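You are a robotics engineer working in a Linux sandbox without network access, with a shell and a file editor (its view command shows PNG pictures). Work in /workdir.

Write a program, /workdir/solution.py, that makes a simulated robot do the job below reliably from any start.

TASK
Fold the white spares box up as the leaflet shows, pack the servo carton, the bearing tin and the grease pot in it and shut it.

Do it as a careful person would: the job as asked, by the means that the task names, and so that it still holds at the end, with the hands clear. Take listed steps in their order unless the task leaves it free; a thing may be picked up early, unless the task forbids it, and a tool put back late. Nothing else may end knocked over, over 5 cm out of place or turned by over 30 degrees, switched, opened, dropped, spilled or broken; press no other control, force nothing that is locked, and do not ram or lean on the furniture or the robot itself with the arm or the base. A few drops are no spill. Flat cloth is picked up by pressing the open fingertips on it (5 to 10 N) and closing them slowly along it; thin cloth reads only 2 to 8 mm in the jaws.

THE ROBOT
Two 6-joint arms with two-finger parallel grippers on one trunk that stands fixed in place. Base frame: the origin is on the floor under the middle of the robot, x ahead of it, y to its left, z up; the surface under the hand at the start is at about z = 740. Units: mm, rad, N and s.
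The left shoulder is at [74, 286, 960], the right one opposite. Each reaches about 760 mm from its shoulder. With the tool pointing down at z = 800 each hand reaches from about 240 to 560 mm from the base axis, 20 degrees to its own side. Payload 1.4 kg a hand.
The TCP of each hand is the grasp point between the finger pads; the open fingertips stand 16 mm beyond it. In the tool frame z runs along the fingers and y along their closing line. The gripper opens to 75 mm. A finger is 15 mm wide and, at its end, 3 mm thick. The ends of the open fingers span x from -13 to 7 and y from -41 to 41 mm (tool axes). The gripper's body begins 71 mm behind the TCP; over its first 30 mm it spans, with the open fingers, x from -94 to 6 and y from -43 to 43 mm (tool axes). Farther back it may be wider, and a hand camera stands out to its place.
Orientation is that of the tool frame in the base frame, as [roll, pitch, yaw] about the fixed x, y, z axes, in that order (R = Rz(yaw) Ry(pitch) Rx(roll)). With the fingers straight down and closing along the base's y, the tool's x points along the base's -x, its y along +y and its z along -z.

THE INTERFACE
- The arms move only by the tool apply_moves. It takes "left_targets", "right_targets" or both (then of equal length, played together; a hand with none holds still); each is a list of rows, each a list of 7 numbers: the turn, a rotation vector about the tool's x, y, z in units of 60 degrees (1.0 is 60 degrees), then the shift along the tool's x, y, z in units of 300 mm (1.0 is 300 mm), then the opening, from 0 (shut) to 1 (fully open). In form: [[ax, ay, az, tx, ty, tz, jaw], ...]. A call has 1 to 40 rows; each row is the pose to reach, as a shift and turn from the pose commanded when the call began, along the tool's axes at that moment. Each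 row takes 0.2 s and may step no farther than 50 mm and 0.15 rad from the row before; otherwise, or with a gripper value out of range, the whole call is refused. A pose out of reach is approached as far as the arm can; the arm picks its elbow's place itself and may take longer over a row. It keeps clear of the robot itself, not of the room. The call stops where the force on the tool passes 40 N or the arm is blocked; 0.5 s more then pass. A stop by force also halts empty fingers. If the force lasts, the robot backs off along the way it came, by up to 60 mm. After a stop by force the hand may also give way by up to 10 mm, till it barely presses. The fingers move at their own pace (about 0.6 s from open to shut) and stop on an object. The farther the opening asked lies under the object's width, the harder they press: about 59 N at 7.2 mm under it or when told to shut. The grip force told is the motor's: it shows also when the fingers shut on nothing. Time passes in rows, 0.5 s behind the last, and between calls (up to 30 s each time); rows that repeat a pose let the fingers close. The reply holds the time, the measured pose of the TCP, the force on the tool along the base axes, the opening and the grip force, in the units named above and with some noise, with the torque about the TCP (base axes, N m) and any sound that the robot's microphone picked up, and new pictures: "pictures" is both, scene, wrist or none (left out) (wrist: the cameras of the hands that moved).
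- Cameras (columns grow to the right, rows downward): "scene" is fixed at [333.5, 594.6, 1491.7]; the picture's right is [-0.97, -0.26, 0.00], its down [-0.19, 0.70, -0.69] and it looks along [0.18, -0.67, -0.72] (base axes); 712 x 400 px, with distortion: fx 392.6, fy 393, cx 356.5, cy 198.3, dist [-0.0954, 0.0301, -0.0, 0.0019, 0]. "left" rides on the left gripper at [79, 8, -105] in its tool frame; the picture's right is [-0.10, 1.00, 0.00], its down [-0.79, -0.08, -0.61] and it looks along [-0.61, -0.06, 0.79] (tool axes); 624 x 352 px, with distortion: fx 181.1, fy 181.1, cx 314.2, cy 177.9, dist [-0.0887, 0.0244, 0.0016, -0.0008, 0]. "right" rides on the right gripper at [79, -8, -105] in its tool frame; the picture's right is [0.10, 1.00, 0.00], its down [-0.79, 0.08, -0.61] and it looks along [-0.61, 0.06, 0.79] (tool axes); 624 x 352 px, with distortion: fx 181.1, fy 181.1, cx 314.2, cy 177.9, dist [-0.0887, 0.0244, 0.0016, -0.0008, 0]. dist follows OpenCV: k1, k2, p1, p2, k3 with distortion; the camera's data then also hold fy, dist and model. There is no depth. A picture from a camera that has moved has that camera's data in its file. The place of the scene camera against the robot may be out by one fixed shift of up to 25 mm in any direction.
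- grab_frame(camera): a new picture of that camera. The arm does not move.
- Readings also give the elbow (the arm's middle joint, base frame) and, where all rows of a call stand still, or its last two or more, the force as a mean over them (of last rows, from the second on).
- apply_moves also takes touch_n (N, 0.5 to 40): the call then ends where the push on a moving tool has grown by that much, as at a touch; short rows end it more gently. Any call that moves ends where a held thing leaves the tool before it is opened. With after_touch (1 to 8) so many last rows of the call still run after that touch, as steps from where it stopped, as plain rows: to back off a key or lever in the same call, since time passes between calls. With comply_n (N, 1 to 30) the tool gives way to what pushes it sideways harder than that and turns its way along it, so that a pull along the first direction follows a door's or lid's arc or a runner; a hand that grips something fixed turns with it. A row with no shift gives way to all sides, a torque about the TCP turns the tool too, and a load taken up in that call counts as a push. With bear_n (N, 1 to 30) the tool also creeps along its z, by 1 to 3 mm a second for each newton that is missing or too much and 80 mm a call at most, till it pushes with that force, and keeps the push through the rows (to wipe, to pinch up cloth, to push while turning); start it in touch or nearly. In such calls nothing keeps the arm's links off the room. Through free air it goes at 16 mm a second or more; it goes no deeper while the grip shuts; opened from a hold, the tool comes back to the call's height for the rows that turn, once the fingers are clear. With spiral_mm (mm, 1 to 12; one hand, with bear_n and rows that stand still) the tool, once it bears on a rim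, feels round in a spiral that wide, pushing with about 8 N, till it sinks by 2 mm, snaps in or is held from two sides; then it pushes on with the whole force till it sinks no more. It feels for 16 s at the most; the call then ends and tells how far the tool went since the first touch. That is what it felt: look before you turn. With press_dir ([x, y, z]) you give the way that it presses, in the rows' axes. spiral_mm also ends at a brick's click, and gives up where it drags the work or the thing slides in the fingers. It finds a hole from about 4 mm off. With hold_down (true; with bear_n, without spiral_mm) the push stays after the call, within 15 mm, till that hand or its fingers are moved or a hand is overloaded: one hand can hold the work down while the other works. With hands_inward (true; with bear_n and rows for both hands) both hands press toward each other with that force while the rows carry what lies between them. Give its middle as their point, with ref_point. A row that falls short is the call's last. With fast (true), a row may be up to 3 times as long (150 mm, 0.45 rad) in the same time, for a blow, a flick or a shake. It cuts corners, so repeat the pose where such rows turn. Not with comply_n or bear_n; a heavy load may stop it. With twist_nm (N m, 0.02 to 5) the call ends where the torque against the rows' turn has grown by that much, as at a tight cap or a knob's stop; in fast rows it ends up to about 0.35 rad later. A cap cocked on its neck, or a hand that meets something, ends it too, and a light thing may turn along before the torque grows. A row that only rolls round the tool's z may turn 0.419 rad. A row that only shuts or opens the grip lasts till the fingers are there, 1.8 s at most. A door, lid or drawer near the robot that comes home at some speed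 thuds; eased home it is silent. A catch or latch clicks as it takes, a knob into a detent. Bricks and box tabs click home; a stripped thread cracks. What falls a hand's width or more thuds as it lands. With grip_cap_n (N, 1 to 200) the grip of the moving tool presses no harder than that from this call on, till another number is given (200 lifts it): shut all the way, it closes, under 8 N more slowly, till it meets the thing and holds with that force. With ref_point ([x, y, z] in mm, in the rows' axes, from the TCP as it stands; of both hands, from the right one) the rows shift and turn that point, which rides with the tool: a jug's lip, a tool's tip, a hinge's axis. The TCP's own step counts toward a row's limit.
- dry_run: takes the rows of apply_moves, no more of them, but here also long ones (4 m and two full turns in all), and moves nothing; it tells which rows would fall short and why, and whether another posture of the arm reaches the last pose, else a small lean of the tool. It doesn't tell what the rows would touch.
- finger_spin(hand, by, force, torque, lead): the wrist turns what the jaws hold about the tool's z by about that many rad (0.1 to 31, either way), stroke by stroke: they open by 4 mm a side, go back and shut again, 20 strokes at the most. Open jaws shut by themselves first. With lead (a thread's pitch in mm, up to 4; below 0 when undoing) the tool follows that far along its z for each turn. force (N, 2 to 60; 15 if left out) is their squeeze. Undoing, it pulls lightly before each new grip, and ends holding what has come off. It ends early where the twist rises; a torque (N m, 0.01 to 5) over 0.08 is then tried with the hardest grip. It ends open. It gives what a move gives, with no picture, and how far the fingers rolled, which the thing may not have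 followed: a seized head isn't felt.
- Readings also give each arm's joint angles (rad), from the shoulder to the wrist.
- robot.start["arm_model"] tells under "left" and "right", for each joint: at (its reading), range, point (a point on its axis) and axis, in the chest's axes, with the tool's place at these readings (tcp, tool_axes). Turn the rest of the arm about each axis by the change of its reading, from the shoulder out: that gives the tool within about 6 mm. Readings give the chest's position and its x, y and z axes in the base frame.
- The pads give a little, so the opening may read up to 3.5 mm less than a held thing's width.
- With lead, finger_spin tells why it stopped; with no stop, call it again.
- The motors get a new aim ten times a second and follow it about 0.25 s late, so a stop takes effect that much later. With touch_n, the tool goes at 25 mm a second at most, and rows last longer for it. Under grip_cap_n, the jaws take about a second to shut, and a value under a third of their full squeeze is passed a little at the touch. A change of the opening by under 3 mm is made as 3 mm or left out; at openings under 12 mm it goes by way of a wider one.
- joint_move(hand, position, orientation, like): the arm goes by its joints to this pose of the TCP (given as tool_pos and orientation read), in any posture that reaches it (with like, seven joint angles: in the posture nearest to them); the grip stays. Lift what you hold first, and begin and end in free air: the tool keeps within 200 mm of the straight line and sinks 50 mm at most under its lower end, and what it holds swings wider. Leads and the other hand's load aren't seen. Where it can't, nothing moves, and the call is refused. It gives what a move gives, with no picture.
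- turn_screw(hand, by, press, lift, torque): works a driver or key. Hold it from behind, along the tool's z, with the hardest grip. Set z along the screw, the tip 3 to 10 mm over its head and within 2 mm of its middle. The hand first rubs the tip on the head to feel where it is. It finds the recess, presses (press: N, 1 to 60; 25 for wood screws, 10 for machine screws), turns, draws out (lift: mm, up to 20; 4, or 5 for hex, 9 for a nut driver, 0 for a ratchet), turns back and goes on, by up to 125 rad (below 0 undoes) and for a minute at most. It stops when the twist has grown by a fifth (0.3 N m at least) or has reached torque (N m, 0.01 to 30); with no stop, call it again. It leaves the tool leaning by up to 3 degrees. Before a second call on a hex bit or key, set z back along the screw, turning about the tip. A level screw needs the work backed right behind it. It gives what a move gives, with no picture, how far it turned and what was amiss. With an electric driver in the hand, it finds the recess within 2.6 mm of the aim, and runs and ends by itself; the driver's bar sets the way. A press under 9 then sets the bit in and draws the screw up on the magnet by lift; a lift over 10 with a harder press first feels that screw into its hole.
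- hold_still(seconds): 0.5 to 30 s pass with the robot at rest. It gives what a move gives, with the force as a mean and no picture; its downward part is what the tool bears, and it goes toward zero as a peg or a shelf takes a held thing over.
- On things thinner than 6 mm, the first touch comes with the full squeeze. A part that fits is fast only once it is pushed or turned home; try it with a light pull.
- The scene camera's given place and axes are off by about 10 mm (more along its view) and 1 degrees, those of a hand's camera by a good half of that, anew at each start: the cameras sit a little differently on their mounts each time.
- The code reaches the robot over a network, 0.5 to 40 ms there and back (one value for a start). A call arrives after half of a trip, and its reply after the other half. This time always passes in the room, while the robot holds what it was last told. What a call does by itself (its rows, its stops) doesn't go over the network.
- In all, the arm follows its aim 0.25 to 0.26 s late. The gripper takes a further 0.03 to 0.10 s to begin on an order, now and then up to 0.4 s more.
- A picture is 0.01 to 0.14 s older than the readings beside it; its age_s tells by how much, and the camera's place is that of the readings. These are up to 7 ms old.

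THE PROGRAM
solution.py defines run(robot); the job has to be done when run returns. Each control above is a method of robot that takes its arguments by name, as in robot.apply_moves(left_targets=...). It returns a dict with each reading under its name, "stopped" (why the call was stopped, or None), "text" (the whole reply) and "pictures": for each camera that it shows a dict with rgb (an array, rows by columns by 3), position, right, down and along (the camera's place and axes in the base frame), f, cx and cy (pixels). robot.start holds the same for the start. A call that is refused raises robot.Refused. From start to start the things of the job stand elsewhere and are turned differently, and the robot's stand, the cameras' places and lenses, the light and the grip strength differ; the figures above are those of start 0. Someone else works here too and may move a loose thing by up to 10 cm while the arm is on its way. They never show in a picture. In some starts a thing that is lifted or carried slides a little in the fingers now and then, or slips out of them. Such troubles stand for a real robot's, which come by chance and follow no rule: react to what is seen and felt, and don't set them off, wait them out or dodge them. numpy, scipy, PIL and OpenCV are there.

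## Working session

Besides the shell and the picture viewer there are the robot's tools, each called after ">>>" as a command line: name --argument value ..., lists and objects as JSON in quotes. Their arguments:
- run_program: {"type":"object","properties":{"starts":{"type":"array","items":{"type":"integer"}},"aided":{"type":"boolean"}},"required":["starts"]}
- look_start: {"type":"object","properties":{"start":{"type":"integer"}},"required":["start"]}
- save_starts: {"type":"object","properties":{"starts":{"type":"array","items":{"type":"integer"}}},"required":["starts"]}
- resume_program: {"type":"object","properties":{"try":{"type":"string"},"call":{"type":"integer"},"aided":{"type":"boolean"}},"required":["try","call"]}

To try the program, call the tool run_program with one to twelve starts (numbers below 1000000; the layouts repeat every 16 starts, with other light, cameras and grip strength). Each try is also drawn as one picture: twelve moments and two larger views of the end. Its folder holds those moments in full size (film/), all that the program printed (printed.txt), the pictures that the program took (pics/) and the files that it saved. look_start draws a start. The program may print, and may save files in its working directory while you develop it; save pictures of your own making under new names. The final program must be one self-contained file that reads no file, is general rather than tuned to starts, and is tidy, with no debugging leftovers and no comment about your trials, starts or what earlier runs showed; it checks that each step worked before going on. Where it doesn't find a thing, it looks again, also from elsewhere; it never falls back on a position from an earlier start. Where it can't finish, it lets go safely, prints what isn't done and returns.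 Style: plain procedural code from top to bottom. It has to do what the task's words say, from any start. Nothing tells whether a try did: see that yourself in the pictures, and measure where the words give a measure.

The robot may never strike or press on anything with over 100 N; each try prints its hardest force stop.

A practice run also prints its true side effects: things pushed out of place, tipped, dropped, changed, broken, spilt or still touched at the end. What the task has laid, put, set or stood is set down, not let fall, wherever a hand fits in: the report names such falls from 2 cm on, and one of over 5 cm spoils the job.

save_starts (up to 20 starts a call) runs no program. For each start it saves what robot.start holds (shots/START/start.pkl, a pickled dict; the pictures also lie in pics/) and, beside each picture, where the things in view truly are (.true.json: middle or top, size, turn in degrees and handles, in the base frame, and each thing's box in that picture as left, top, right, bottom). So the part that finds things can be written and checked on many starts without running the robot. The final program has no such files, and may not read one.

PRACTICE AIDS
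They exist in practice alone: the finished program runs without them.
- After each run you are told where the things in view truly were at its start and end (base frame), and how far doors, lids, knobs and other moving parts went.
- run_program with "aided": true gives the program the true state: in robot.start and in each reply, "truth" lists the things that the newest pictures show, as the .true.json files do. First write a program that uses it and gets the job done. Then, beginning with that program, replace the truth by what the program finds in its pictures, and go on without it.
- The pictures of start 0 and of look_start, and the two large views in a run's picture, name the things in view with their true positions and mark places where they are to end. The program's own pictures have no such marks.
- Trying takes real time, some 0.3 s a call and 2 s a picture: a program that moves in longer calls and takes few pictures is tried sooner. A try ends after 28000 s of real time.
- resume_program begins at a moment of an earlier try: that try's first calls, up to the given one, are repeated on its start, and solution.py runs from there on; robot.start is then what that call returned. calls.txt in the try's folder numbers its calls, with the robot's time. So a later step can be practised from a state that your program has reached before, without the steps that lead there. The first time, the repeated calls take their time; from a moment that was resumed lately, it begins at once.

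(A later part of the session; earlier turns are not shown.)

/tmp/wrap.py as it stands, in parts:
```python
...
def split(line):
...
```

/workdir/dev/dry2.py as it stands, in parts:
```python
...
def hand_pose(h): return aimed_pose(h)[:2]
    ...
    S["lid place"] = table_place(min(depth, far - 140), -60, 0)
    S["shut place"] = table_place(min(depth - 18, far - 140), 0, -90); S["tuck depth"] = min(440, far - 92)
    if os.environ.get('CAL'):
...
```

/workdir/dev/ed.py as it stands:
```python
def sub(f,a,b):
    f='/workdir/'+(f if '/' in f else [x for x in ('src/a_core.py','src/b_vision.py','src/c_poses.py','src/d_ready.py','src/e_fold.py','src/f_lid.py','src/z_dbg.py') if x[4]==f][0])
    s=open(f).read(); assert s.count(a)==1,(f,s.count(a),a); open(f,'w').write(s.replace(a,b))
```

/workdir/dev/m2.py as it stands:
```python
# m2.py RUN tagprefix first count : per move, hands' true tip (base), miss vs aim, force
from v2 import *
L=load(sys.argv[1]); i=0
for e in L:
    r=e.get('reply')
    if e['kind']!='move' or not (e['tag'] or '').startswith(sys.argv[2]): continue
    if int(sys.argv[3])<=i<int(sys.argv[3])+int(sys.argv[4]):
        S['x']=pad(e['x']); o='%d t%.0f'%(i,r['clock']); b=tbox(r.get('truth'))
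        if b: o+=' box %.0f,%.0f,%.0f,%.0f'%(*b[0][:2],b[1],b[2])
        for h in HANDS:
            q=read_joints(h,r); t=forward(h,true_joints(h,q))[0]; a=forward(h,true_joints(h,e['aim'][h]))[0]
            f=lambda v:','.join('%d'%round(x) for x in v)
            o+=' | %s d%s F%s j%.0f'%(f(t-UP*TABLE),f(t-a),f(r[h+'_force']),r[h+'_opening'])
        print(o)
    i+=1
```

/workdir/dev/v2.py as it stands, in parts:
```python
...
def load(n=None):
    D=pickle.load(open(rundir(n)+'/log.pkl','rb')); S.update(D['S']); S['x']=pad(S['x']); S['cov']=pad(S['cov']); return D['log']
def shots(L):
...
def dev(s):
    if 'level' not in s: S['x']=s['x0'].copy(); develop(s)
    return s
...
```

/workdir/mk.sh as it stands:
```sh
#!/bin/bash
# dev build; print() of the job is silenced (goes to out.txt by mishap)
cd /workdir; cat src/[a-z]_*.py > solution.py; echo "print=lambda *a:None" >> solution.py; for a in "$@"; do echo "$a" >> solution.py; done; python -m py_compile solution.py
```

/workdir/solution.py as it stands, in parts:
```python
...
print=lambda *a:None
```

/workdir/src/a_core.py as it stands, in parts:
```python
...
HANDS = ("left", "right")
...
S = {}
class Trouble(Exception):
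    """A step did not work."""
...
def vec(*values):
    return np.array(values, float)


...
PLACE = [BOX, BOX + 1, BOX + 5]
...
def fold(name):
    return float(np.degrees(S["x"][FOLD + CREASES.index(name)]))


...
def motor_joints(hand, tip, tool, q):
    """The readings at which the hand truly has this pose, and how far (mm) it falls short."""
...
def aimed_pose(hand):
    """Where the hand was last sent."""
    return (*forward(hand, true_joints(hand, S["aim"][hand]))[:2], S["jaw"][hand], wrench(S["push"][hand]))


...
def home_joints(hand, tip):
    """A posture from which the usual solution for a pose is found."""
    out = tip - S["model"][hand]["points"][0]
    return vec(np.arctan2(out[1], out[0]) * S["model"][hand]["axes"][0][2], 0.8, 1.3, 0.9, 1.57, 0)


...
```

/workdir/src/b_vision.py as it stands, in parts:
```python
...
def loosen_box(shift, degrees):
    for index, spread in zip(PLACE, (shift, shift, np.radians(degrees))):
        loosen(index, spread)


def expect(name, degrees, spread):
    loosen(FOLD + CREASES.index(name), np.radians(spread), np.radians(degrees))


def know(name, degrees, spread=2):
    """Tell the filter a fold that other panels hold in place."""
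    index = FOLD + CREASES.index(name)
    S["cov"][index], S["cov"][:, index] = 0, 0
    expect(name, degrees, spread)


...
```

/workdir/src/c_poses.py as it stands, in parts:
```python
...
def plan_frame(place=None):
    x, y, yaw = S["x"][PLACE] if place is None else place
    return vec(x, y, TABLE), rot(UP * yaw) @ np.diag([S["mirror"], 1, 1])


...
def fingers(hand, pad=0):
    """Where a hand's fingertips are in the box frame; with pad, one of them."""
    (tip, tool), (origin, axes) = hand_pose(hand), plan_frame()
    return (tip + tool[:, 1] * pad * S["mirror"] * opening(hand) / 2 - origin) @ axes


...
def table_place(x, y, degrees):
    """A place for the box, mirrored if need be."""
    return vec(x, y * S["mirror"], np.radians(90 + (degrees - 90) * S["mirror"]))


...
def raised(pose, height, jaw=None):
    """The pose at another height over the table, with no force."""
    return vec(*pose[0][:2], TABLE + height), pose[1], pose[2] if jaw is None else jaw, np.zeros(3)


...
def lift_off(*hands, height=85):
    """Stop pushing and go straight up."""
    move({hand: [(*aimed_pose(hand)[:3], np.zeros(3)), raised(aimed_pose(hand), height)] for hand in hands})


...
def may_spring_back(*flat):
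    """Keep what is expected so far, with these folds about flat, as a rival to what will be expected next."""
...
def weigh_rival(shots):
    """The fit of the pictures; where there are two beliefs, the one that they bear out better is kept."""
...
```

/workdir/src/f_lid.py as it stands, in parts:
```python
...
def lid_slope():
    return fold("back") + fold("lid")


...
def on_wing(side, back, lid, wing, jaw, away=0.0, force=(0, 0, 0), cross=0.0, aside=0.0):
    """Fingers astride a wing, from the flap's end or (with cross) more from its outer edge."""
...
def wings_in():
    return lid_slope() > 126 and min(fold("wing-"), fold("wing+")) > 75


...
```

View /workdir/runs/075_start67/film.png

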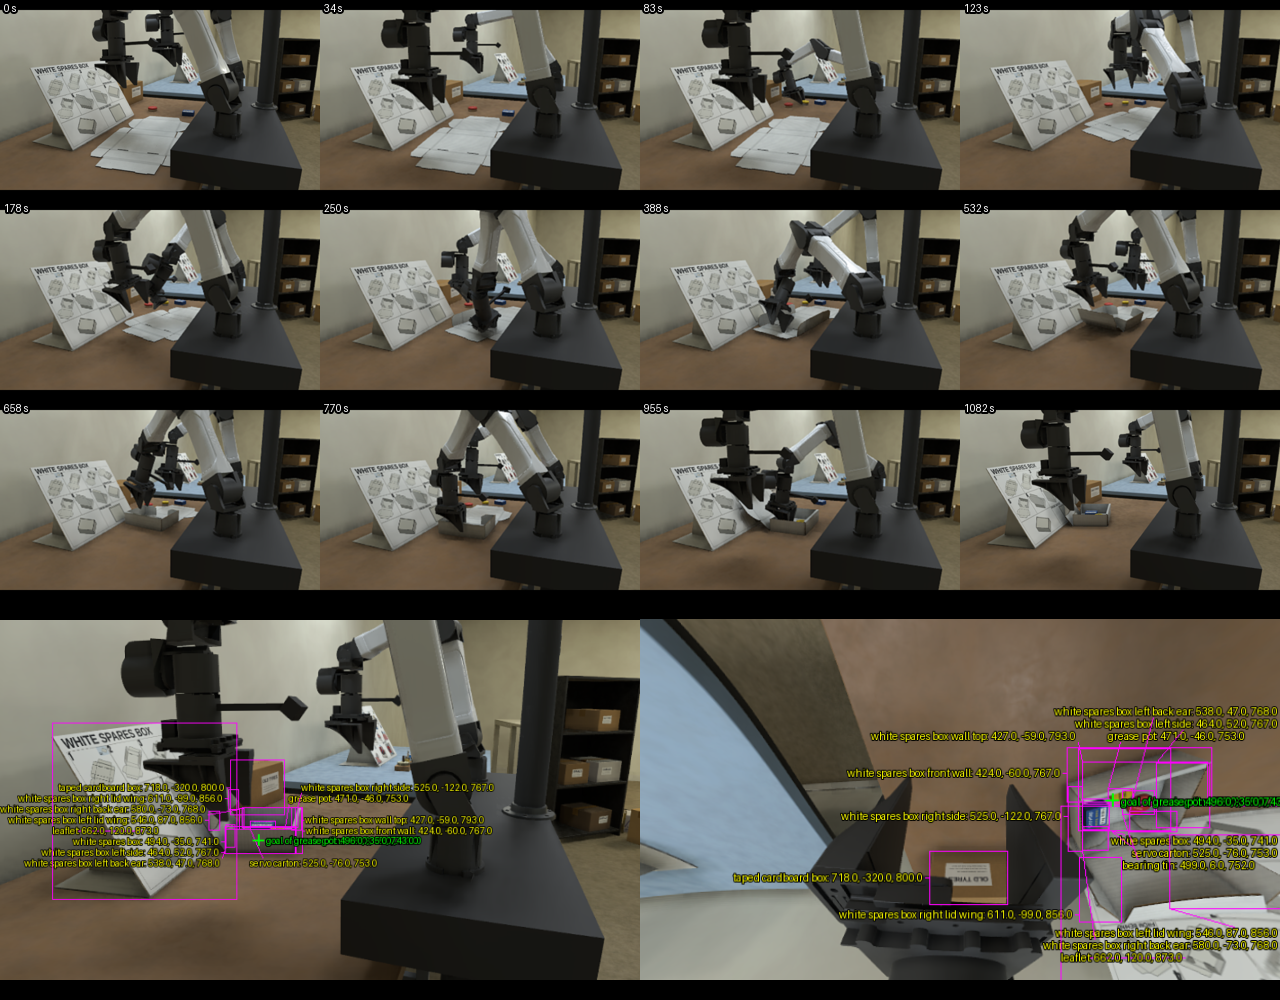

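```bash
cd /workdir/dev; cat > /tmp/t.py <<'E'
import sys; sys.argv=['x']
src=open('/workdir/dev/dry2.py').read().split("if __name__")[0]; exec(src)
for cal in (None,'075_start67','075_start99'):
  if cal:
    D=pickle.load(open('/workdir/runs/'+cal+'/log.pkl','rb')); S['model']=D['S']['model']; S['x'][:36]=D['S']['x'][:36]
  for m in (-1,):
    S['mirror']=m; S['hands']=HANDS[::m]
    for X,Y,A in ((440,0,0),(404,0,0),(404,12,-2),(404,25,0),(404,12,5),(404,12,-7),(395,12,0)):
        S['x'][PLACE]=table_place(X,0,-90)+vec(0,Y,np.radians(A)); out=[]
        for h,side in zip(S['hands'],(-1,1)):
            for nm,p in (('in',on_wing(side,92,62,90,0)),('op',on_wing(side,92,62,90,60,aside=27)),('a',on_wing(side, 92, 62, 90, 60, 24, aside=29)),('b',on_wing(side, 92, 62, 90, 60, 28, aside=58)),('up',raised(on_wing(side, 84, 45, 90, 60, 28, aside=66), 185))):
                q,miss=motor_joints(h,p[0],p[1],home_joints(h,p[0])); lo,hi=S['model'][h]['range'].T; mm=np.minimum(q-lo,hi-q)
                if h=='left' or mm.min()<.1: out.append('%s:%s j%d %.2f m%.0f'%(h[0],nm,mm.argmin()+1,mm.min(),miss))
        print(cal,X,Y,A,' | '.join(out))
p=on_wing(1, 92, 62, 90, 60, 28, aside=58); print(p[0],p[1]); print(np.round(motor_joints('left',p[0],p[1],home_joints('left',p[0]))[0],2).tolist(), np.round(S['model']['left']['range'],2).tolist())
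E
python /tmp/t.py; grep -h "slid \|  off" ../runs/07[0134]_*/out.txt | grep slid | awk '{print $2}' | tr '\n' ' '
```

```text
None 440 0 0 l:in j3 0.36 m0 | l:op j3 0.28 m0 | l:a j3 0.21 m0 | l:b j3 0.11 m0 | l:up j3 0.80 m0
None 404 0 0 r:b j3 0.01 m0 | l:in j3 0.27 m0 | l:op j3 0.18 m0 | l:a j3 0.12 m0 | l:b j3 0.01 m0 | l:up j3 0.70 m0
None 404 12 -2 r:b j3 0.07 m0 | l:in j3 0.21 m0 | l:op j3 0.13 m0 | l:a j3 0.06 m0 | l:b j3 0.00 m16 | l:up j3 0.68 m0
None 404 25 0 r:b j3 0.10 m0 | l:in j3 0.18 m0 | l:op j3 0.10 m0 | l:a j3 0.04 m0 | l:b j3 0.00 m31 | l:up j3 0.65 m0
None 404 12 5 r:b j3 0.03 m0 | l:in j3 0.28 m0 | l:op j3 0.18 m0 | l:a j3 0.13 m0 | l:b j3 0.02 m0 | l:up j3 0.67 m0
None 404 12 -7 l:in j3 0.18 m0 | l:op j3 0.12 m0 | l:a j3 0.04 m0 | l:b j3 0.00 m18 | l:up j3 0.71 m0
None 395 12 0 r:b j3 0.03 m0 | l:in j3 0.21 m0 | l:op j3 0.12 m0 | l:a j3 0.06 m0 | l:b j3 0.00 m23 | l:up j3 0.65 m0
075_start67 440 0 0 l:in j3 0.37 m0 | l:op j3 0.28 m0 | l:a j3 0.21 m0 | l:b j3 0.12 m0 | l:up j3 0.82 m0
075_start67 404 0 0 r:b j3 0.04 m0 | l:in j3 0.28 m0 | l:op j3 0.18 m0 | l:a j3 0.12 m0 | l:b j3 0.02 m0 | l:up j3 0.71 m0
075_start67 404 12 -2 l:in j3 0.22 m0 | l:op j3 0.14 m0 | l:a j3 0.07 m0 | l:b j3 0.00 m15 | l:up j3 0.70 m0
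075_start67 404 25 0 l:in j3 0.19 m0 | l:op j3 0.11 m0 | l:a j3 0.04 m0 | l:b j3 0.00 m30 | l:up j3 0.67 m0
075_start67 404 12 5 r:b j3 0.06 m0 | l:in j3 0.29 m0 | l:op j3 0.18 m0 | l:a j3 0.14 m0 | l:b j3 0.02 m0 | l:up j3 0.68 m0
075_start67 404 12 -7 l:in j3 0.19 m0 | l:op j3 0.12 m0 | l:a j3 0.05 m0 | l:b j3 0.00 m17 | l:up j3 0.72 m0
075_start67 395 12 0 r:b j3 0.06 m0 | l:in j3 0.21 m0 | l:op j3 0.12 m0 | l:a j3 0.06 m0 | l:b j3 0.00 m21 | l:up j3 0.67 m0
075_start99 440 0 0 l:in j3 0.37 m0 | l:op j3 0.29 m0 | l:a j3 0.22 m0 | l:b j3 0.12 m0 | l:up j3 0.82 m0
075_start99 404 0 0 r:b j3 0.04 m0 | l:in j3 0.28 m0 | l:op j3 0.19 m0 | l:a j3 0.13 m0 | l:b j3 0.02 m0 | l:up j3 0.72 m0
075_start99 404 12 -2 r:b j3 0.10 m0 | l:in j3 0.22 m0 | l:op j3 0.14 m0 | l:a j3 0.07 m0 | l:b j3 0.00 m12 | l:up j3 0.70 m0
075_start99 404 25 0 l:in j3 0.20 m0 | l:op j3 0.11 m0 | l:a j3 0.05 m0 | l:b j3 0.00 m27 | l:up j3 0.67 m0
075_start99 404 12 5 r:b j3 0.05 m0 | l:in j3 0.29 m0 | l:op j3 0.19 m0 | l:a j3 0.14 m0 | l:b j3 0.03 m0 | l:up j3 0.69 m0
075_start99 404 12 -7 l:in j3 0.20 m0 | l:op j3 0.13 m0 | l:a j3 0.05 m0 | l:b j3 0.00 m14 | l:up j3 0.73 m0
075_start99 395 12 0 r:b j3 0.06 m0 | l:in j3 0.22 m0 | l:op j3 0.13 m0 | l:a j3 0.07 m0 | l:b j3 0.00 m19 | l:up j3 0.67 m0
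[329.1 158.9 816.8] [[-0.4  0.1  0.9]
 [ 0.   1.  -0.1]
 [-0.9 -0.  -0.4]]
[0.81, 0.2, 2.96, -1.13, 2.21, 0.37] [[-2.49, 2.93], [-1.45, 1.97], [0.12, 2.96], [-1.45, 1.45], [0.12, 3.02], [-1.97, 1.97]]
442,-3,-2 442,-6,-2 413,8,-2 441,-4,-2 441,-5,-2 442,-1,-2 442,-7,-2 443,10,5 440,-3,-2 440,-4,-2 441,-2,-2 442,-4,-2 442,-6,-2 441,-7,-2 429,11,-2 441,-4,-2 442,1,-2 442,-2,-2 443,-3,-2 442,-8,-2 441,-1,-2 442,-7,-2 438,-3,-2 440,13,5 442,-4,-2 441,-5,-2 442,-3,-2 444,-2,-2 442,-4,-2 441,-5,-2 444,-6,-2 443,-3,-2 441,-7,-2 440,-5,-2 439,-1,-2 443,-5,-2 441,12,5 442,-2,-2 
```

```bash
cd /workdir/dev; python m2.py 75_start67 "shut the lid" 28 30 | cut -c1-170; python v2.py 75_start67 | tr '|' '\n' | tail -2; grep -h -A4 "^OBS.*$" ../runs/07[01345]_*/out.txt | grep -E "^  (150|157|165|171) " | awk '{split($2,a,","); print $1, a[3]}' | sort -k1,1n -k2,2n | awk '{v[$1]=v[$1]" "$2} END{for(k in v) print k":"v[k]}'; grep -h "  pressed" ../runs/07[01345]_*/out.txt | awk '{split($2,a,","); if (a[2]<-20) printf "%s ", a[3]}'
```

```text
28 t1037 box 419,11,-89,0 | 362,128,126 d-1,0,1 F1,1,-1 j74 | 362,-105,64 d-1,-2,-1 F1,1,-1 j74
29 t1038 box 419,11,-89,0 | 362,128,126 d-1,0,1 F0,0,-1 j74 | 364,-105,126 d1,-2,1 F0,0,-2 j74
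30 t1042 box 425,-8,-75,0 | 424,174,140 d0,1,0 F-3,1,-1 j0 | 451,-154,145 d1,-1,0 F-3,-1,-1 j74
31 t1051 box 425,-8,-75,0 | 329,341,170 d-1,1,0 F2,0,1 j74 | 452,-154,145 d1,-1,0 F-1,0,0 j74
32 t1054 box 425,-8,-75,0 | 329,341,170 d-1,1,0 F1,-1,1 j74 | 364,-21,171 d-1,0,1 F-2,-3,0 j46
33 t1056 box 435,-2,-79,0 | 329,341,170 d-1,1,0 F2,1,0 j74 | 393,-10,146 d2,4,8 F-3,-2,4 j34
34 t1057 box 435,-2,-79,0 | 329,341,170 d-1,1,0 F1,0,-1 j74 | 390,-10,138 d15,9,32 F-4,1,12 j34
35 t1059 box 438,-1,-80,0 | 329,341,170 d-1,1,0 F1,0,0 j74 | 391,-8,135 d20,12,42 F-5,0,13 j34
36 t1060 box 450,4,-82,0 | 329,341,170 d-1,1,0 F2,0,0 j74 | 400,-2,130 d33,18,54 F-6,0,16 j34
37 t1061 box 458,6,-82,0 | 329,341,170 d-1,1,0 F2,0,0 j74 | 404,-1,126 d37,19,61 F-8,-2,20 j34
38 t1062 box 457,6,-82,0 | 329,341,170 d-1,1,0 F2,-1,0 j74 | 372,-17,117 d5,4,12 F0,0,0 j34
39 t1064 box 457,6,-82,0 | 329,341,170 d-1,1,0 F1,0,1 j74 | 373,-19,106 d0,0,1 F-2,-2,0 j0
40 t1069 box 457,6,-82,0 | 329,341,170 d-1,1,0 F1,1,0 j74 | 348,-34,21 d-25,-15,-31 F-1,0,1 j0
41 t1070 box 457,6,-82,0 | 329,341,170 d-1,1,0 F1,0,-1 j74 | 372,-19,118 d-1,0,-2 F0,0,-2 j0
42 t1074 box 494,-35,-71,0 | 389,151,140 d1,1,0 F0,0,0 j0 | 495,-160,141 d-1,-3,-4 F2,0,0 j74
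43 t1082 box 494,-35,-71,0 | 328,340,169 d-2,0,-1 F-2,-1,0 j75 | 328,-339,170 d-2,1,0 F1,-1,1 j74
 pack the parts: 82r 83r 84r 85r 86r 87r 88l 89r 
 shut the lid: 90l 91r 92l 93r 94l 95r 
150: -3 -3 -3 -1 -1 -1 32
157: -5 -4 -3 -3 -3 -3 -3 -2 -2 -2 -2 -2 -2 -2 -2 -2 -2 -1 -1 -1 -1 -1 -1 -1 -1 -1 -1 0 0 0 0 0 0 0 0 0 0 1 1 2 2 43
165: -6 -5 -5 -5 -5 -5 -5 -4 -4 -4 -4 -4 -4 -4 -4 -4 -3 -3 -3 -3 -3 -3 -3 -2 -2 -2 -2 -2 -2 -2 -2 -2 -1 -1 -1 -1 0 0 0 0 1 55
171: -8 -7 -7 -7 -7 -7 -7 -7 -7 -7 -7 -7 -7 -6 -6 -6 -6 -6 -6 -6 -6 -6 -6 -6 -6 -5 -5 -5 -5 -5 -5 -5 -5 -5 -5 -5 -5 -4 -4 -4 -4 62
50 49 48 49 50 49 48 46 50 49 48 48 49 48 47 49 49 48 49 47 49 49 48 46 51 49 49 48 49 48 50 50 51 49 48 50 47 49 47 23 48 48 
```

```bash
cd /workdir/dev; cat > /tmp/e.py <<'E'
from ed import sub
sub('a','''    """The pose, leaned outward as little as the arm needs to get there."""''','''    """The pose, leaned outward (or else inward) as little as the arm needs to get there."""''')
sub('a','''    for lean in range(0, 66, 2):''','''    for lean in (*range(0, 66, 2), *range(-4, -32, -2)):''')
sub('a','''adrift=set(), clicks=0, presses=0)''','''adrift=set(), clicks=0, presses=0,
             lid="free")''')
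sub('f','''def wings_in():
    return lid_slope() > 126 and min(fold("wing-"), fold("wing+")) > 75
''','''def wings_in():
    return lid_slope() > 126 and min(fold("wing-"), fold("wing+")) > 75 and S["lid"] != "blocked"


def wings_may_spring_out(*tucked):
    """Expect these folds, but reckon with wings that have come out of the box and a lid that has sprung open."""
    loosen_box(8, 2)
    for name, degrees, spread in (("back", 50, 10), ("lid", 25, 12), ("wing-", 50, 12), ("wing+", 50, 12)):
        know(name, degrees, spread)
    may_spring_back()
    for name, degrees, spread in (("back", 85, 3), ("wing-", 88, 2), ("wing+", 88, 2), tucked):
        know(name, degrees, spread)
''')
E
grep -n "def loosen_box" -A3 ../src/b_vision.py; python - <<'E'
import re,glob
for f in sorted(glob.glob('/workdir/runs/06[6-9]*/out.txt')+glob.glob('/workdir/runs/07*/out.txt')):
    t=open(f).read()
    if 'CK pack the parts' in t:
        u=t[t.index('CK pack the parts'):]
        if u.count('OBS')>2: print(f.split('/')[-2],[l[:120] for l in u.splitlines() if l.startswith('OBS')][:3])
E
```

```text
322:def loosen_box(shift, degrees):
323-    for index, spread in zip(PLACE, (shift, shift, np.radians(degrees))):
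324-        loosen(index, spread)
325-
066_start13 ['OBS t1010 596/1079 err 0,0,0 lid+15 W++3 B-11 VIS! | ', 'OBS t1046 590/1078 err 0,-1,0 lid+15 W++5 B-12 VIS! | ', 'OBS t1081 596/1079 err 0,-1,0 lid+7 W++15 B-12 W-+21 VIS! | ']
066_start15 ['OBS t981 678/1081 err 1,1,0 T-3 lid+16 B-11 VIS! | ', 'OBS t1018 681/1086 err 2,1,0 W+-29 lid+15 B-11 VIS! | box=413,-11,-92,0 I=96', 'OBS t1053 673/1088 err 1,1,0 W+-18 lid+15 B-10 VIS! | ']
066_start2 ['OBS t997 650/1106 err 2,-1,1 T-5 lid+4 B-15 W++10 VIS! | ', 'OBS t1031 620/1085 err 2,-1,0 W-+12 lid+15 B-14 W++26 VIS! | ', 'OBS t1066 614/1087 err 3,-1,0 lid+17 B-12 W+-6 VIS! | box=419,-10,-91,0']
066_start3 ['OBS t1085 834/1316 err 1,-2,0 T-5 W--3 | flap=100 lid=24', 'OBS t1148 885/1225 err 0,-3,0 T-5 B+15 BE-+11 BE++8 VIS! | BE+=89 BE-=89 box=444,12,-85,0', 'OBS t1178 745/1233 err 0,-1,0 B+7 | ']
066_start4 ['OBS t989 625/1086 err -1,0,0 lid+21 T-3 B-13 W+-12 VIS! | ', 'OBS t1047 724/1271 err 1,-1,0 B-6 | ', 'OBS t1077 632/1157 err -1,1,0 lid-4 B+11 | ']
066_start5 ['OBS t947 599/1083 err 1,1,0 lid+19 W+-23 B-13 VIS! | ', 'OBS t984 584/1078 err 1,0,0 lid+19 W+-11 B-11 W--5 VIS! | ', 'OBS t1040 635/1237 err 1,1,0 lid-28 W--12 VIS! | flap=100']
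066_start9 ['OBS t1049 655/1186 err 2,2,0 T-3 lid-19 W--30 W+-5 VIS! | ', 'OBS t1086 726/1229 err 2,1,0 lid+5 | ', 'OBS t1150 775/1204 err 1,1,0 W--5 B+9 | box=439,-6,-100,0']
067_start17 ['OBS t973 562/1469 err 0,4,0 T+36 I+43 lid-7 B-35 flap+7 FE-+13 FE++10 S-+13 S++11 VIS! | BE+=96 BE-=98 box=476,12,-73,0 ', 'OBS t984 1117/1740 err 0,2,0 T+3 F-39 I+54 B-41 FE-+15 FE++20 VIS! | ', 'OBS t1016 456/1417 err 6,2,1 F+48 I+57 FE-+22 FE++38 S+-5 VIS! | F=2']
067_start22 ['OBS t1166 173/857 err 3,-3,0 W++45 T-4 BE++9 B+40 W-+37 BE-+9 VIS! | B=43 BE+=89 BE-=89 box=313,-128,-49,6 flap=97 lid=5', 'OBS t1173 398/1623 err -7,28,-1 W++31 lid+58 F-26 T+8 BE++14 I+8 flap-11 B+54 W-+37 S++25 FE++4 VIS! | box=334,-117,-44,', 'OBS t1208 491/1590 err 4,8,-1 W++50 lid+66 F-7 T-6 S--9 BE+-7 I+11 B+41 W-+72 VIS! | B=58 box=332,-121,-44,11 lid=30']
067_start26 ['OBS t1052 634/1340 err -1,0,-1 BE++11 B-43 lid-28 flap+12 BE-+10 VIS! | BE+=87 BE-=89 box=458,-36,-85,0 flap=86 W+=50 W-', 'OBS t1072 644/1319 err -1,0,-1 BE++11 flap+12 BE-+10 VIS! | B=45 box=367,-9,-92,0 lid=32', 'OBS t1127 494/994 err -1,1,-1 BE++6 B+17 BE-+7 VIS! | BE+=92 BE-=92']
075_start99 ['OBS t1005 765/1323 err -2,-2,-1 B-45 T-4 VIS! | box=417,9,-88,0 lid=31 W+=52 W-=53', 'OBS t1025 752/1314 err -2,-1,0 T-4 | B=45 box=373,4,-89,0', 'OBS t1080 510/1019 err -1,-2,0 B+14 BE++6 BE-+7 T-5 VIS! | BE+=92 BE-=92']
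```

```bash
cd /workdir/dev; cat > /tmp/e.py <<'E'
from ed import sub
sub('a','''    """The pose, leaned outward as little as the arm needs to get there."""''','''    """The pose, leaned outward (or else inward) as little as the arm needs to get there."""''')
sub('a','''    for lean in range(0, 66, 2):''','''    for lean in (*range(0, 66, 2), *range(-4, -32, -2)):''')
sub('a','''adrift=set(), clicks=0, presses=0)''','''adrift=set(), clicks=0, presses=0, lid_felt=False)''')
sub('f','''def take_wing(''','''def expect_tucked(lid):
    """Expect the wings to be in the box, though they may have sprung out again."""
    loosen_box(8, 2)
    for name, degrees, spread in (("back", 43, 5), ("lid", 25, 12), ("wing-", 50, 12), ("wing+", 50, 12)):
        know(name, degrees, spread)
    may_spring_back()
    for name, degrees, spread in (("back", 85, 3), ("lid", lid, 12), ("wing-", 88, 2), ("wing+", 88, 2)):
        know(name, degrees, spread)


def take_wing(''')
sub('f','''    loosen_box(8, 2)
    for name, degrees, spread in (("back", 43, 5), ("lid", 25, 12), ("wing-", 50, 12), ("wing+", 50, 12)):
        know(name, degrees, spread)
    may_spring_back()
    for name, degrees, spread in (("back", 85, 3), ("lid", 62, 12), ("wing-", 88, 2), ("wing+", 88, 2)):
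        know(name, degrees, spread)
    thickness''','''    expect_tucked(62)
    thickness''')
sub('f','''    expect("lid", 90, 15)
    know("back", 84, 3)
''','''    expect_tucked(88)
''')
sub('f','''@ plan_frame()[1])))  #D
        lift_off(hand, height=105)
        loosen_box(6, 1)
''','''@ plan_frame()[1])))  #D
                if hand_pose(hand)[0][2] > aimed_pose(hand)[0][2] + 14:
                    raise Trouble("the lid does not go down")
        lift_off(hand, height=105)
''')
sub('f','''    lift_off(hand, height=120)
''','''    S["lid_felt"] = 39 < fingers(hand)[2] < 58
    lift_off(hand, height=120)
''')
sub('f','''lambda: wings_in() and lid_slope() > 174, work''','''lambda: S["lid_felt"] and wings_in() and lid_slope() > 174, work''')
E
PYTHONPATH=. python /tmp/e.py; sed -i 's/lid_felt/felt/g' ../src/*.py; grep -n "felt" ../src/*.py | cut -c1-170
cat > /tmp/t.py <<'E'
exec(open('/workdir/dev/v2.py').read().split("if __name__")[0])
say=print
for run in ('75_start67','75_start83','75_start115','74_start79','74_start75','74_start70','73_start60','73_start64'):
    L=load(run); SS=shots(L); k=[s['k'] for s in SS if s['tag']=='shut the lid' and s['camera']=='left'][-1]
    sh=[dev(SS[k]),dev(SS[k+1])]; S['x'],S['cov']=SS[k]['x0'].copy(),SS[k]['cov0'].copy(); expect_tucked(88)
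    f=weigh_rival(sh); S['x']=f[0]; print(run,k,{n:(int(fold(n)),SS[k+1]['ang'].get(n)) for n in ('back','lid','wing-','wing+')})
E
python /tmp/t.py; for far in 496 520 600; do for m in 1 -1; do python dry2.py $m $far 160 tuck push | grep -v "[0-9]s $" | sed 's/ [lr][:~][a-z +-]*=[^)]*)//g' | cut -c1-260; done; done
```

```text
../src/a_core.py:236:             parts={}, fallen=set(), rival=None, place=None, adrift=set(), clicks=0, presses=0, felt=False)
../src/f_lid.py:235:    S["felt"] = 39 < fingers(hand)[2] < 58
../src/f_lid.py:303:    persist("shut the lid", lambda: S["felt"] and wings_in() and lid_slope() > 174, work_on_lid, tries=13)
  rivals [(41, 1042), (313, 1293)]
75_start67 94 {'back': (50, 81.7), 'lid': (18, 33.0), 'wing-': (55, 52.6), 'wing+': (54, 52.7)}
  rivals [(592, 1036), (415, 1237)]
75_start83 97 {'back': (91, 90.6), 'lid': (91, 92.4), 'wing-': (83, 88.0), 'wing+': (87, 88.0)}
  rivals [(567, 1019), (378, 1250)]
75_start115 90 {'back': (91, 90.7), 'lid': (91, 92.5), 'wing-': (84, 88.0), 'wing+': (87, 88.0)}
  rivals [(578, 1054), (339, 1289)]
74_start79 86 {'back': (90, 90.7), 'lid': (91, 92.5), 'wing-': (84, 88.0), 'wing+': (88, 88.0)}
  rivals [(606, 1059), (431, 1351)]
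74_start75 86 {'back': (90, 90.6), 'lid': (91, 92.3), 'wing-': (87, 87.9), 'wing+': (87, 88.0)}
  rivals [(575, 1066), (313, 1241)]
74_start70 91 {'back': (90, 90.7), 'lid': (91, 92.4), 'wing-': (84, 88.0), 'wing+': (88, 88.0)}
  rivals [(521, 1051), (344, 1485)]
73_start60 78 {'back': (90, 90.7), 'lid': (89, 92.3), 'wing-': (83, 88.0), 'wing+': (88, 88.0)}
  rivals [(612, 1089), (425, 1363)]
73_start64 86 {'back': (89, 90.8), 'lid': (91, 92.4), 'wing-': (85, 88.0), 'wing+': (88, 88.0)}
tuck         44s arms=41(C:j5/j5#10/21@tuck_wings:188<chain:131) joint=1(l3@tuck_wings:202<chain:131) beam=9(C:rcam@tuck_wings:202<chain:131) far=-498(ltip) lean=-7(l@hook:126<lift_by_wing:130)
tuck2        42s arms=36(C:j5/j5#3/4@lift_off:92<let_go:98) joint=1(l3@tuck_wings:202<chain:131) beam=9(C:rcam@tuck_wings:202<chain:131)
push         22s
tuck         44s arms=41(C:j5/j5#10/21@tuck_wings:188<chain:131) joint=1(l3@tuck_wings:202<chain:131) beam=9(C:rcam@tuck_wings:202<chain:131) far=-498(rtip) lean=-7(r@hook:126<lift_by_wing:130)
tuck2        42s arms=36(C:j5/j5#3/4@lift_off:92<let_go:98) joint=1(l3@tuck_wings:202<chain:131) beam=9(C:rcam@tuck_wings:202<chain:131)
push         22s
tuck         44s arms=41(fback/j5@lift_by_wing:134<tuck_wings:169) joint=7(l3@tuck_wings:202<chain:131) far=-509(ltip) lean=-9(l@hook:126<lift_by_wing:130)
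tuck2        43s arms=38(C:j5/j5#3/4@lift_off:92<let_go:98) joint=7(l3@tuck_wings:202<chain:131)
push         22s
tuck         44s arms=41(j5/fback@lift_by_wing:134<tuck_wings:169) joint=7(l3@tuck_wings:202<chain:131) far=-509(rtip) lean=-9(r@hook:126<lift_by_wing:130)
tuck2        43s arms=38(C:j5/j5#3/4@lift_off:92<let_go:98) joint=7(l3@tuck_wings:202<chain:131)
push         22s
tuck         45s arms=41(fback/j5@lift_by_wing:134<tuck_wings:169) lean=-9(l@hook:126<lift_by_wing:130)
tuck2        43s arms=39(C:j5/j5#3/4@lift_off:92<let_go:98)
push         22s
tuck         45s arms=41(j5/fback@lift_by_wing:134<tuck_wings:169) lean=-9(r@hook:126<lift_by_wing:130)
tuck2        43s arms=39(C:j5/j5#3/4@lift_off:92<let_go:98)
push         22s
```

```bash
cd /workdir/dev; sed -i 's/S\["tuck depth"\] = min(440, far - 92)/S["tuck depth"] = min(440, far - 92); S["shut place"] += vec(0, float(os.environ.get("SY",0)), np.radians(float(os.environ.get("SA",0))))/' dry2.py; for cfg in "496 12 -2" "496 25 0" "496 12 -7" "490 12 -2" "496 -12 3" "510 12 -2"; do set -- $cfg; echo "== $cfg"; SY=$2 SA=$3 python dry2.py -1 $1 160 tuck push | grep -v "[0-9]s $" | sed 's/ [lr][:~][a-z +-]*=[^)]*)//g' | cut -c1-260; done
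```

```text
== 496 12 -2
tuck         44s arms=41(C:j5/j5#10/21@tuck_wings:188<chain:131) joint=1(l3@tuck_wings:202<chain:131) beam=4(C:rcam@tuck_wings:202<chain:131) far=-493(rtip) lean=-7(r@hook:126<lift_by_wing:130)
tuck2        42s arms=35(C:j5/j5#3/4@lift_off:92<let_go:98) joint=1(l3@tuck_wings:202<chain:131) beam=4(C:rcam@tuck_wings:202<chain:131) lean=-3(l@tuck_wings:202<chain:131)
push         22s
== 496 25 0
tuck         44s arms=41(C:j5/j5#10/21@tuck_wings:188<chain:131) joint=1(l3@tuck_wings:202<chain:131) beam=8(C:lcam@tuck_wings:202<chain:131) far=-498(rtip) lean=-9(r@hook:126<lift_by_wing:130)
tuck2        42s arms=35(C:j5/j5#3/4@lift_off:92<let_go:98) joint=1(l3@tuck_wings:202<chain:131) beam=8(C:lcam@tuck_wings:202<chain:131) lean=-5(l@tuck_wings:202<chain:131)
push         22s
== 496 12 -7
tuck         44s arms=41(C:j5/j5#10/21@tuck_wings:188<chain:131) joint=1(l3@tuck_wings:202<chain:131) beam=-8(C:rcam@tuck_wings:202<chain:131) far=-481(rtip) lean=-3(r@hook:126<lift_by_wing:130)
tuck2        42s arms=35(C:j5/j5#3/4@lift_off:92<let_go:98) joint=1(l3@tuck_wings:202<chain:131) beam=-8(C:rcam@tuck_wings:202<chain:131) lean=-3(l@tuck_wings:202<chain:131)
push         22s
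== 490 12 -2
tuck         44s arms=40(C:j5/j5#10/21@tuck_wings:188<chain:131) joint=0(l3@tuck_wings:202<chain:131) beam=-1(C:rcam@tuck_wings:202<chain:131) far=-487(rtip) lean=-5(r@hook:126<lift_by_wing:130)
tuck2        42s arms=35(C:j5/j5#3/4@lift_off:92<let_go:98) joint=0(l3@tuck_wings:202<chain:131) beam=-1(C:rcam@tuck_wings:202<chain:131) lean=-3(l@tuck_wings:202<chain:131)
push         22s
== 496 -12 3
tuck         44s arms=40(C:j5/body#1/4@lift_off:92<let_go:98) joint=1(r3@tuck_wings:202<chain:131) beam=1(C:lcam@tuck_wings:202<chain:131) far=-504(rtip) lean=-7(r@hook:126<lift_by_wing:130)
tuck2        42s arms=38(C:j5/j5#3/4@lift_off:92<let_go:98) joint=1(r3@tuck_wings:202<chain:131) beam=1(C:lcam@tuck_wings:202<chain:131) lean=-3(r@tuck_wings:202<chain:131)
push         22s
== 510 12 -2
tuck         44s arms=41(C:j5/j5#10/21@tuck_wings:188<chain:131) joint=0(l3@tuck_wings:202<chain:131) beam=18(C:rcam) far=-504(rtip) lean=-9(r@hook:126<lift_by_wing:130)
tuck2        43s arms=37(C:j5/j5#3/4@lift_off:92<let_go:98) joint=0(l3@tuck_wings:202<chain:131) beam=18(C:rcam)
push         22s
```

```bash
cd /workdir/dev; cat > /tmp/e.py <<'E'
from ed import sub
sub('d','S["tuck depth"] = min(440, farthest - 92)','S["tuck depth"] = np.clip(farthest - 92, 414, 440)')
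E
PYTHONPATH=. python /tmp/e.py; sed -i 's/min(440, far - 92)/np.clip(far - 92, 414, 440)/' dry2.py; for cfg in "496 12 -2" "496 12 -7" "496 -12 3"; do set -- $cfg; echo "== $cfg"; SY=$2 SA=$3 python dry2.py -1 $1 160 tuck push | grep -v "[0-9]s $" | sed 's/ [lr][:~][a-z +-]*=[^)]*)//g' | cut -c1-260; done; cd ..; ./mk.sh
```

```text
== 496 12 -2
tuck         44s arms=41(C:j5/j5#10/21@tuck_wings:188<chain:131) joint=4(l3@tuck_wings:202<chain:131) beam=14(C:rcam@tuck_wings:202<chain:131) far=-493(rtip) lean=-7(r@hook:126<lift_by_wing:130)
tuck2        43s arms=36(C:j5/j5#3/4@lift_off:92<let_go:98) joint=4(l3@tuck_wings:202<chain:131) beam=14(C:rcam@tuck_wings:202<chain:131) lean=-3(l@tuck_wings:202<chain:131)
push         22s
== 496 12 -7
tuck         44s joint=4(l3@tuck_wings:202<chain:131) beam=1(C:rcam@tuck_wings:202<chain:131) far=-481(rtip) lean=-3(r@hook:126<lift_by_wing:130)
tuck2        43s arms=36(C:j5/j5#3/4@lift_off:92<let_go:98) joint=4(l3@tuck_wings:202<chain:131) beam=1(C:rcam@tuck_wings:202<chain:131) lean=-3(l@tuck_wings:202<chain:131)
push         22s
== 496 -12 3
tuck         44s arms=40(j5/fback@lift_by_wing:134<tuck_wings:169) joint=4(r3@tuck_wings:202<chain:131) beam=11(C:lcam@tuck_wings:202<chain:131) far=-504(rtip) lean=-7(r@hook:126<lift_by_wing:130)
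tuck2        43s arms=38(C:j5/j5#3/4@lift_off:92<let_go:98) joint=4(r3@tuck_wings:202<chain:131) beam=11(C:lcam@tuck_wings:202<chain:131) lean=-3(r@tuck_wings:202<chain:131)
push         22s
```

>>> run_program --starts '[67,99,131,147,95,111,91,72,74,76,77,82]' --aided true

```text
start 67: the program ran to its end; ended at 1119 s after 689 calls; force stops 1, the hardest at 40 N; side effects: none; picture: runs/076_start67/film.png
truly, at the start (base frame, mm): white spares box middle [337.0, 188.0, 741.0], turned -174.0 degrees; servo carton middle [273.0, -190.0, 750.0], turned -175.0 degrees; white spares box inside top [337.0, 186.0, 743.0], turned -174.0 degrees; bearing tin middle [467.0, -204.0, 749.0], turned 70.0 degrees; grease pot middle [190.0, -85.0, 750.0], turned 11.0 degrees; white spares box left side middle [453.0, 201.0, 741.0], turned to 0.0 degrees (shut 90.0, open 0.0); white spares box back wall middle [348.0, 89.0, 741.0], turned to -0.0 degrees (shut 90.0, open 0.0); white spares box front wall middle [325.0, 287.0, 741.0], turned to -0.0 degrees (shut 90.0, open 0.0); white spares box left back ear middle [464.0, 103.0, 741.0], turned to 0.0 degrees (shut 90.0, open 0.0); white spares box left front ear middle [442.0, 301.0, 741.0], turned to -0.0 degrees (shut 90.0, open 0.0); white spares box wall top middle [322.0, 316.0, 741.0], turned to -0.0 degrees (shut 90.0, open 0.0); white spares box lid flap middle [369.0, -94.0, 741.0], turned to 0.0 degrees (shut 90.0, open 0.0); white spares box right side middle [220.0, 175.0, 741.0], turned to 0.0 degrees (shut 90.0, open 0.0); white spares box inner wall middle [319.0, 344.0, 741.0], turned to -0.0 degrees (shut 90.0, open 0.0); leaflet middle [618.0, 115.0, 873.0], turned -91.0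 degrees; white spares box right back ear middle [231.0, 76.0, 741.0], turned to 0.0 degrees (shut 90.0, open 0.0)
truly, at the end (base frame, mm): white spares box left side middle [432.0, 104.0, 767.0], turned to 89.9 degrees (shut 90.0, open 0.0); white spares box right side middle [429.0, -79.0, 767.0], turned to 89.9 degrees (shut 90.0, open 0.0); white spares box wall top middle [360.0, 14.0, 793.0], turned to 82.7 degrees (shut 90.0, open 0.0); white spares box inner wall middle [363.0, 14.0, 768.0], turned to 96.4 degrees (shut 90.0, open 0.0); white spares box front wall middle [356.0, 14.0, 767.0], turned to 89.5 degrees (shut 90.0, open 0.0); white spares box lid middle [435.0, 13.0, 789.0], turned to 92.6 degrees (shut 90.0, open 0.0); leaflet middle [621.0, 115.0, 873.0], turned -91.0 degrees; taped cardboard box middle [710.0, -320.0, 800.0], turned -94.0 degrees; white spares box back wall middle [504.0, 12.0, 767.0], turned to 90.6 degrees (shut 90.0, open 0.0)
truly, parts that move: white spares box left side turns from 90 (shut) to 0 (open) degrees: 0 at the start, 0 to 139.6 on the way, 89.9 at the end; white spares box back wall turns from 90 (shut) to 0 (open) degrees: -0 at the start, -0.1 to 90.7 on the way, 90.6 at the end; white spares box front wall turns from 90 (shut) to 0 (open) degrees: -0 at the start, -0.3 to 91.1 on the way, 89.5 at the end; white spares box left back ear turns from 90 (shut) to 0 (open) degrees: 0 at the start, -10.4 to 172 on the way, 95.3 at the end; white spares box left front ear turns from 90 (shut) to 0 (open) degrees: -0 at the start, -10.4 to 146.3 on the way, 89.6 at the end; white spares box wall top turns from 90 (shut) to 0 (open) degrees: -0 at the start, -0.1 to 97.3 on the way, 82.7 at the end; white spares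 box lid flap turns from 90 (shut) to 0 (open) degrees: 0 at the start, 0 to 170 on the way, 102 at the end; white spares box right side turns from 90 (shut) to 0 (open) degrees: 0 at the start, 0 to 140.7 on the way, 89.9 at the end

start 99: the program ran to its end; ended at 1114 s after 674 calls; force stops 0; side effects: none; picture: runs/076_start99/film.png
truly, at the start (base frame, mm): white spares box middle [337.0, 188.0, 741.0], turned -174.0 degrees; servo carton middle [273.0, -190.0, 750.0], turned -175.0 degrees; white spares box inside top [337.0, 186.0, 743.0], turned -174.0 degrees; bearing tin middle [467.0, -204.0, 749.0], turned 70.0 degrees; grease pot middle [190.0, -85.0, 750.0], turned 11.0 degrees; white spares box back wall middle [348.0, 89.0, 741.0], turned to -0.0 degrees (shut 90.0, open 0.0); white spares box lid flap middle [369.0, -94.0, 741.0], turned to 0.0 degrees (shut 90.0, open 0.0); white spares box right back ear middle [231.0, 76.0, 741.0], turned to 0.0 degrees (shut 90.0, open 0.0); white spares box right side middle [220.0, 175.0, 741.0], turned to 0.0 degrees (shut 90.0, open 0.0); white spares box right lid wing middle [253.0, -20.0, 741.0], turned to 0.0 degrees (shut 90.0, open 0.0); white spares box lid middle [358.0, -5.0, 741.0], turned to 0.0 degrees (shut 90.0, open 0.0); white spares box left back ear middle [464.0, 103.0, 741.0], turned to 0.0 degrees (shut 90.0, open 0.0); white spares box left side middle [453.0, 201.0, 741.0], turned to 0.0 degrees (shut 90.0, open 0.0); white spares box front wall middle [325.0, 287.0, 741.0], turned to -0.0 degrees (shut 90.0, open 0.0); white spares box right front ear middle [209.0, 274.0, 741.0], turned to -0.0 degrees (shut 90.0, open 0.0); white spares box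 left lid wing middle [464.0, 4.0, 741.0], turned to 0.0 degrees (shut 90.0, open 0.0)
truly, at the end (base frame, mm): white spares box left side middle [433.0, 104.0, 767.0], turned to 89.9 degrees (shut 90.0, open 0.0); white spares box right side middle [430.0, -79.0, 767.0], turned to 89.9 degrees (shut 90.0, open 0.0); white spares box wall top middle [360.0, 14.0, 793.0], turned to 83.7 degrees (shut 90.0, open 0.0); white spares box front wall middle [357.0, 14.0, 767.0], turned to 89.5 degrees (shut 90.0, open 0.0); white spares box inner wall middle [364.0, 14.0, 768.0], turned to 95.5 degrees (shut 90.0, open 0.0); leaflet middle [618.0, 115.0, 873.0], turned -91.0 degrees; white spares box lid middle [436.0, 12.0, 789.0], turned to 92.5 degrees (shut 90.0, open 0.0); taped cardboard box middle [710.0, -320.0, 800.0], turned -94.0 degrees; white spares box back wall middle [505.0, 11.0, 767.0], turned to 90.6 degrees (shut 90.0, open 0.0)
truly, parts that move: white spares box back wall turns from 90 (shut) to 0 (open) degrees: -0 at the start, -0.2 to 90.6 on the way, 90.6 at the end; white spares box lid flap turns from 90 (shut) to 0 (open) degrees: 0 at the start, 0 to 170.1 on the way, 100.7 at the end; white spares box right back ear turns from 90 (shut) to 0 (open) degrees: 0 at the start, -4.3 to 172 on the way, 95.4 at the end; white spares box right side turns from 90 (shut) to 0 (open) degrees: 0 at the start, 0 to 136.7 on the way, 89.9 at the end; white spares box right lid wing turns from 90 (shut) to 0 (open) degrees: 0 at the start, -1.4 to 91.7 on the way, 88 at the end; white spares box lid turns from 90 (shut) to 0 (open) degrees: 0 at the start, -0.3 to 92.5 on the way, 92.5 at the end; white spares box left back ear turns from 90 (shut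) to 0 (open) degrees: 0 at the start, -10.7 to 172 on the way, 95.5 at the end; white spares box left side turns from 90 (shut) to 0 (open) degrees: 0 at the start, 0 to 139.8 on the way, 89.9 at the end

start 131: the program ran to its end; ended at 152 s after 149 calls; force stops 0; side effects: none; picture: runs/076_start131/film.png
truly, at the start (base frame, mm): white spares box middle [337.0, 188.0, 741.0], turned -174.0 degrees; servo carton middle [273.0, -190.0, 750.0], turned -175.0 degrees; white spares box inside top [337.0, 186.0, 743.0], turned -174.0 degrees; bearing tin middle [467.0, -204.0, 749.0], turned 70.0 degrees; grease pot middle [190.0, -85.0, 750.0], turned 11.0 degrees; white spares box lid flap middle [369.0, -94.0, 741.0], turned to 0.0 degrees (shut 90.0, open 0.0); white spares box right lid wing middle [253.0, -20.0, 741.0], turned to 0.0 degrees (shut 90.0, open 0.0); white spares box lid middle [358.0, -5.0, 741.0], turned to 0.0 degrees (shut 90.0, open 0.0); white spares box back wall middle [348.0, 89.0, 741.0], turned to -0.0 degrees (shut 90.0, open 0.0); white spares box right side middle [220.0, 175.0, 741.0], turned to 0.0 degrees (shut 90.0, open 0.0); white spares box right back ear middle [231.0, 76.0, 741.0], turned to 0.0 degrees (shut 90.0, open 0.0); white spares box front wall middle [325.0, 287.0, 741.0], turned to -0.0 degrees (shut 90.0, open 0.0); white spares box left lid wing middle [464.0, 4.0, 741.0], turned to 0.0 degrees (shut 90.0, open 0.0); white spares box right front ear middle [209.0, 274.0, 741.0], turned to -0.0 degrees (shut 90.0, open 0.0); white spares box left side middle [453.0, 201.0, 741.0], turned to 0.0 degrees (shut 90.0, open 0.0); white spares box wall top middle [322.0, 316.0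, 741.0], turned to -0.0 degrees (shut 90.0, open 0.0)
truly, at the end (base frame, mm): white spares box middle [337.0, 188.0, 741.0], turned -174.0 degrees; white spares box inside top [337.0, 186.0, 743.0], turned -174.0 degrees; bearing tin middle [531.0, -268.0, 749.0], turned 60.0 degrees; white spares box inner wall middle [319.0, 344.0, 741.0], turned to -0.0 degrees (shut 90.0, open 0.0); white spares box wall top middle [322.0, 316.0, 741.0], turned to -0.0 degrees (shut 90.0, open 0.0); white spares box front wall middle [325.0, 287.0, 741.0], turned to -0.0 degrees (shut 90.0, open 0.0); white spares box left front ear middle [442.0, 301.0, 741.0], turned to -0.0 degrees (shut 90.0, open 0.0); white spares box lid middle [358.0, -5.0, 741.0], turned to 0.0 degrees (shut 90.0, open 0.0); white spares box left lid wing middle [464.0, 4.0, 741.0], turned to 0.0 degrees (shut 90.0, open 0.0); white spares box back wall middle [348.0, 89.0, 741.0], turned to -0.0 degrees (shut 90.0, open 0.0); white spares box right front ear middle [209.0, 274.0, 741.0], turned to -0.0 degrees (shut 90.0, open 0.0); white spares box left back ear middle [464.0, 103.0, 741.0], turned to 0.0 degrees (shut 90.0, open 0.0); white spares box lid flap middle [369.0, -94.0, 741.0], turned to 0.0 degrees (shut 90.0, open 0.0); leaflet middle [618.0, 115.0, 873.0], turned -91.0 degrees; white spares box left side middle [453.0, 201.0, 741.0], turned to 0.0 degrees (shut 90.0, open 0.0); white spares box right lid wing middle [253.0, -20.0, 741.0], turned to 0.0 degrees (shut 90.0, open 0.0)
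truly, parts that move: white spares box lid flap turns from 90 (shut) to 0 (open) degrees: 0 at the start, 0 to 0 on the way, 0 at the end; white spares box right lid wing turns from 90 (shut) to 0 (open) degrees: 0 at the start, 0 to 0 on the way, 0 at the end; white spares box lid turns from 90 (shut) to 0 (open) degrees: 0 at the start, 0 to 0 on the way, 0 at the end; white spares box back wall turns from 90 (shut) to 0 (open) degrees: -0 at the start, -0 to -0 on the way, -0 at the end; white spares box right side turns from 90 (shut) to 0 (open) degrees: 0 at the start, 0 to 0 on the way, 0 at the end; white spares box right back ear turns from 90 (shut) to 0 (open) degrees: 0 at the start, 0 to 0 on the way, 0 at the end; white spares box front wall turns from 90 (shut) to 0 (open) degrees: -0 at the start, -0 to -0 on the way, -0 at the end; white spares box left lid wing turns from 90 (shut) to 0 (open) degrees: 0 at the start, 0 to 0 on the way, 0 at the end

start 147: the program ran to its end; ended at 1143 s after 698 calls; force stops 0; side effects: none; picture: runs/076_start147/film.png
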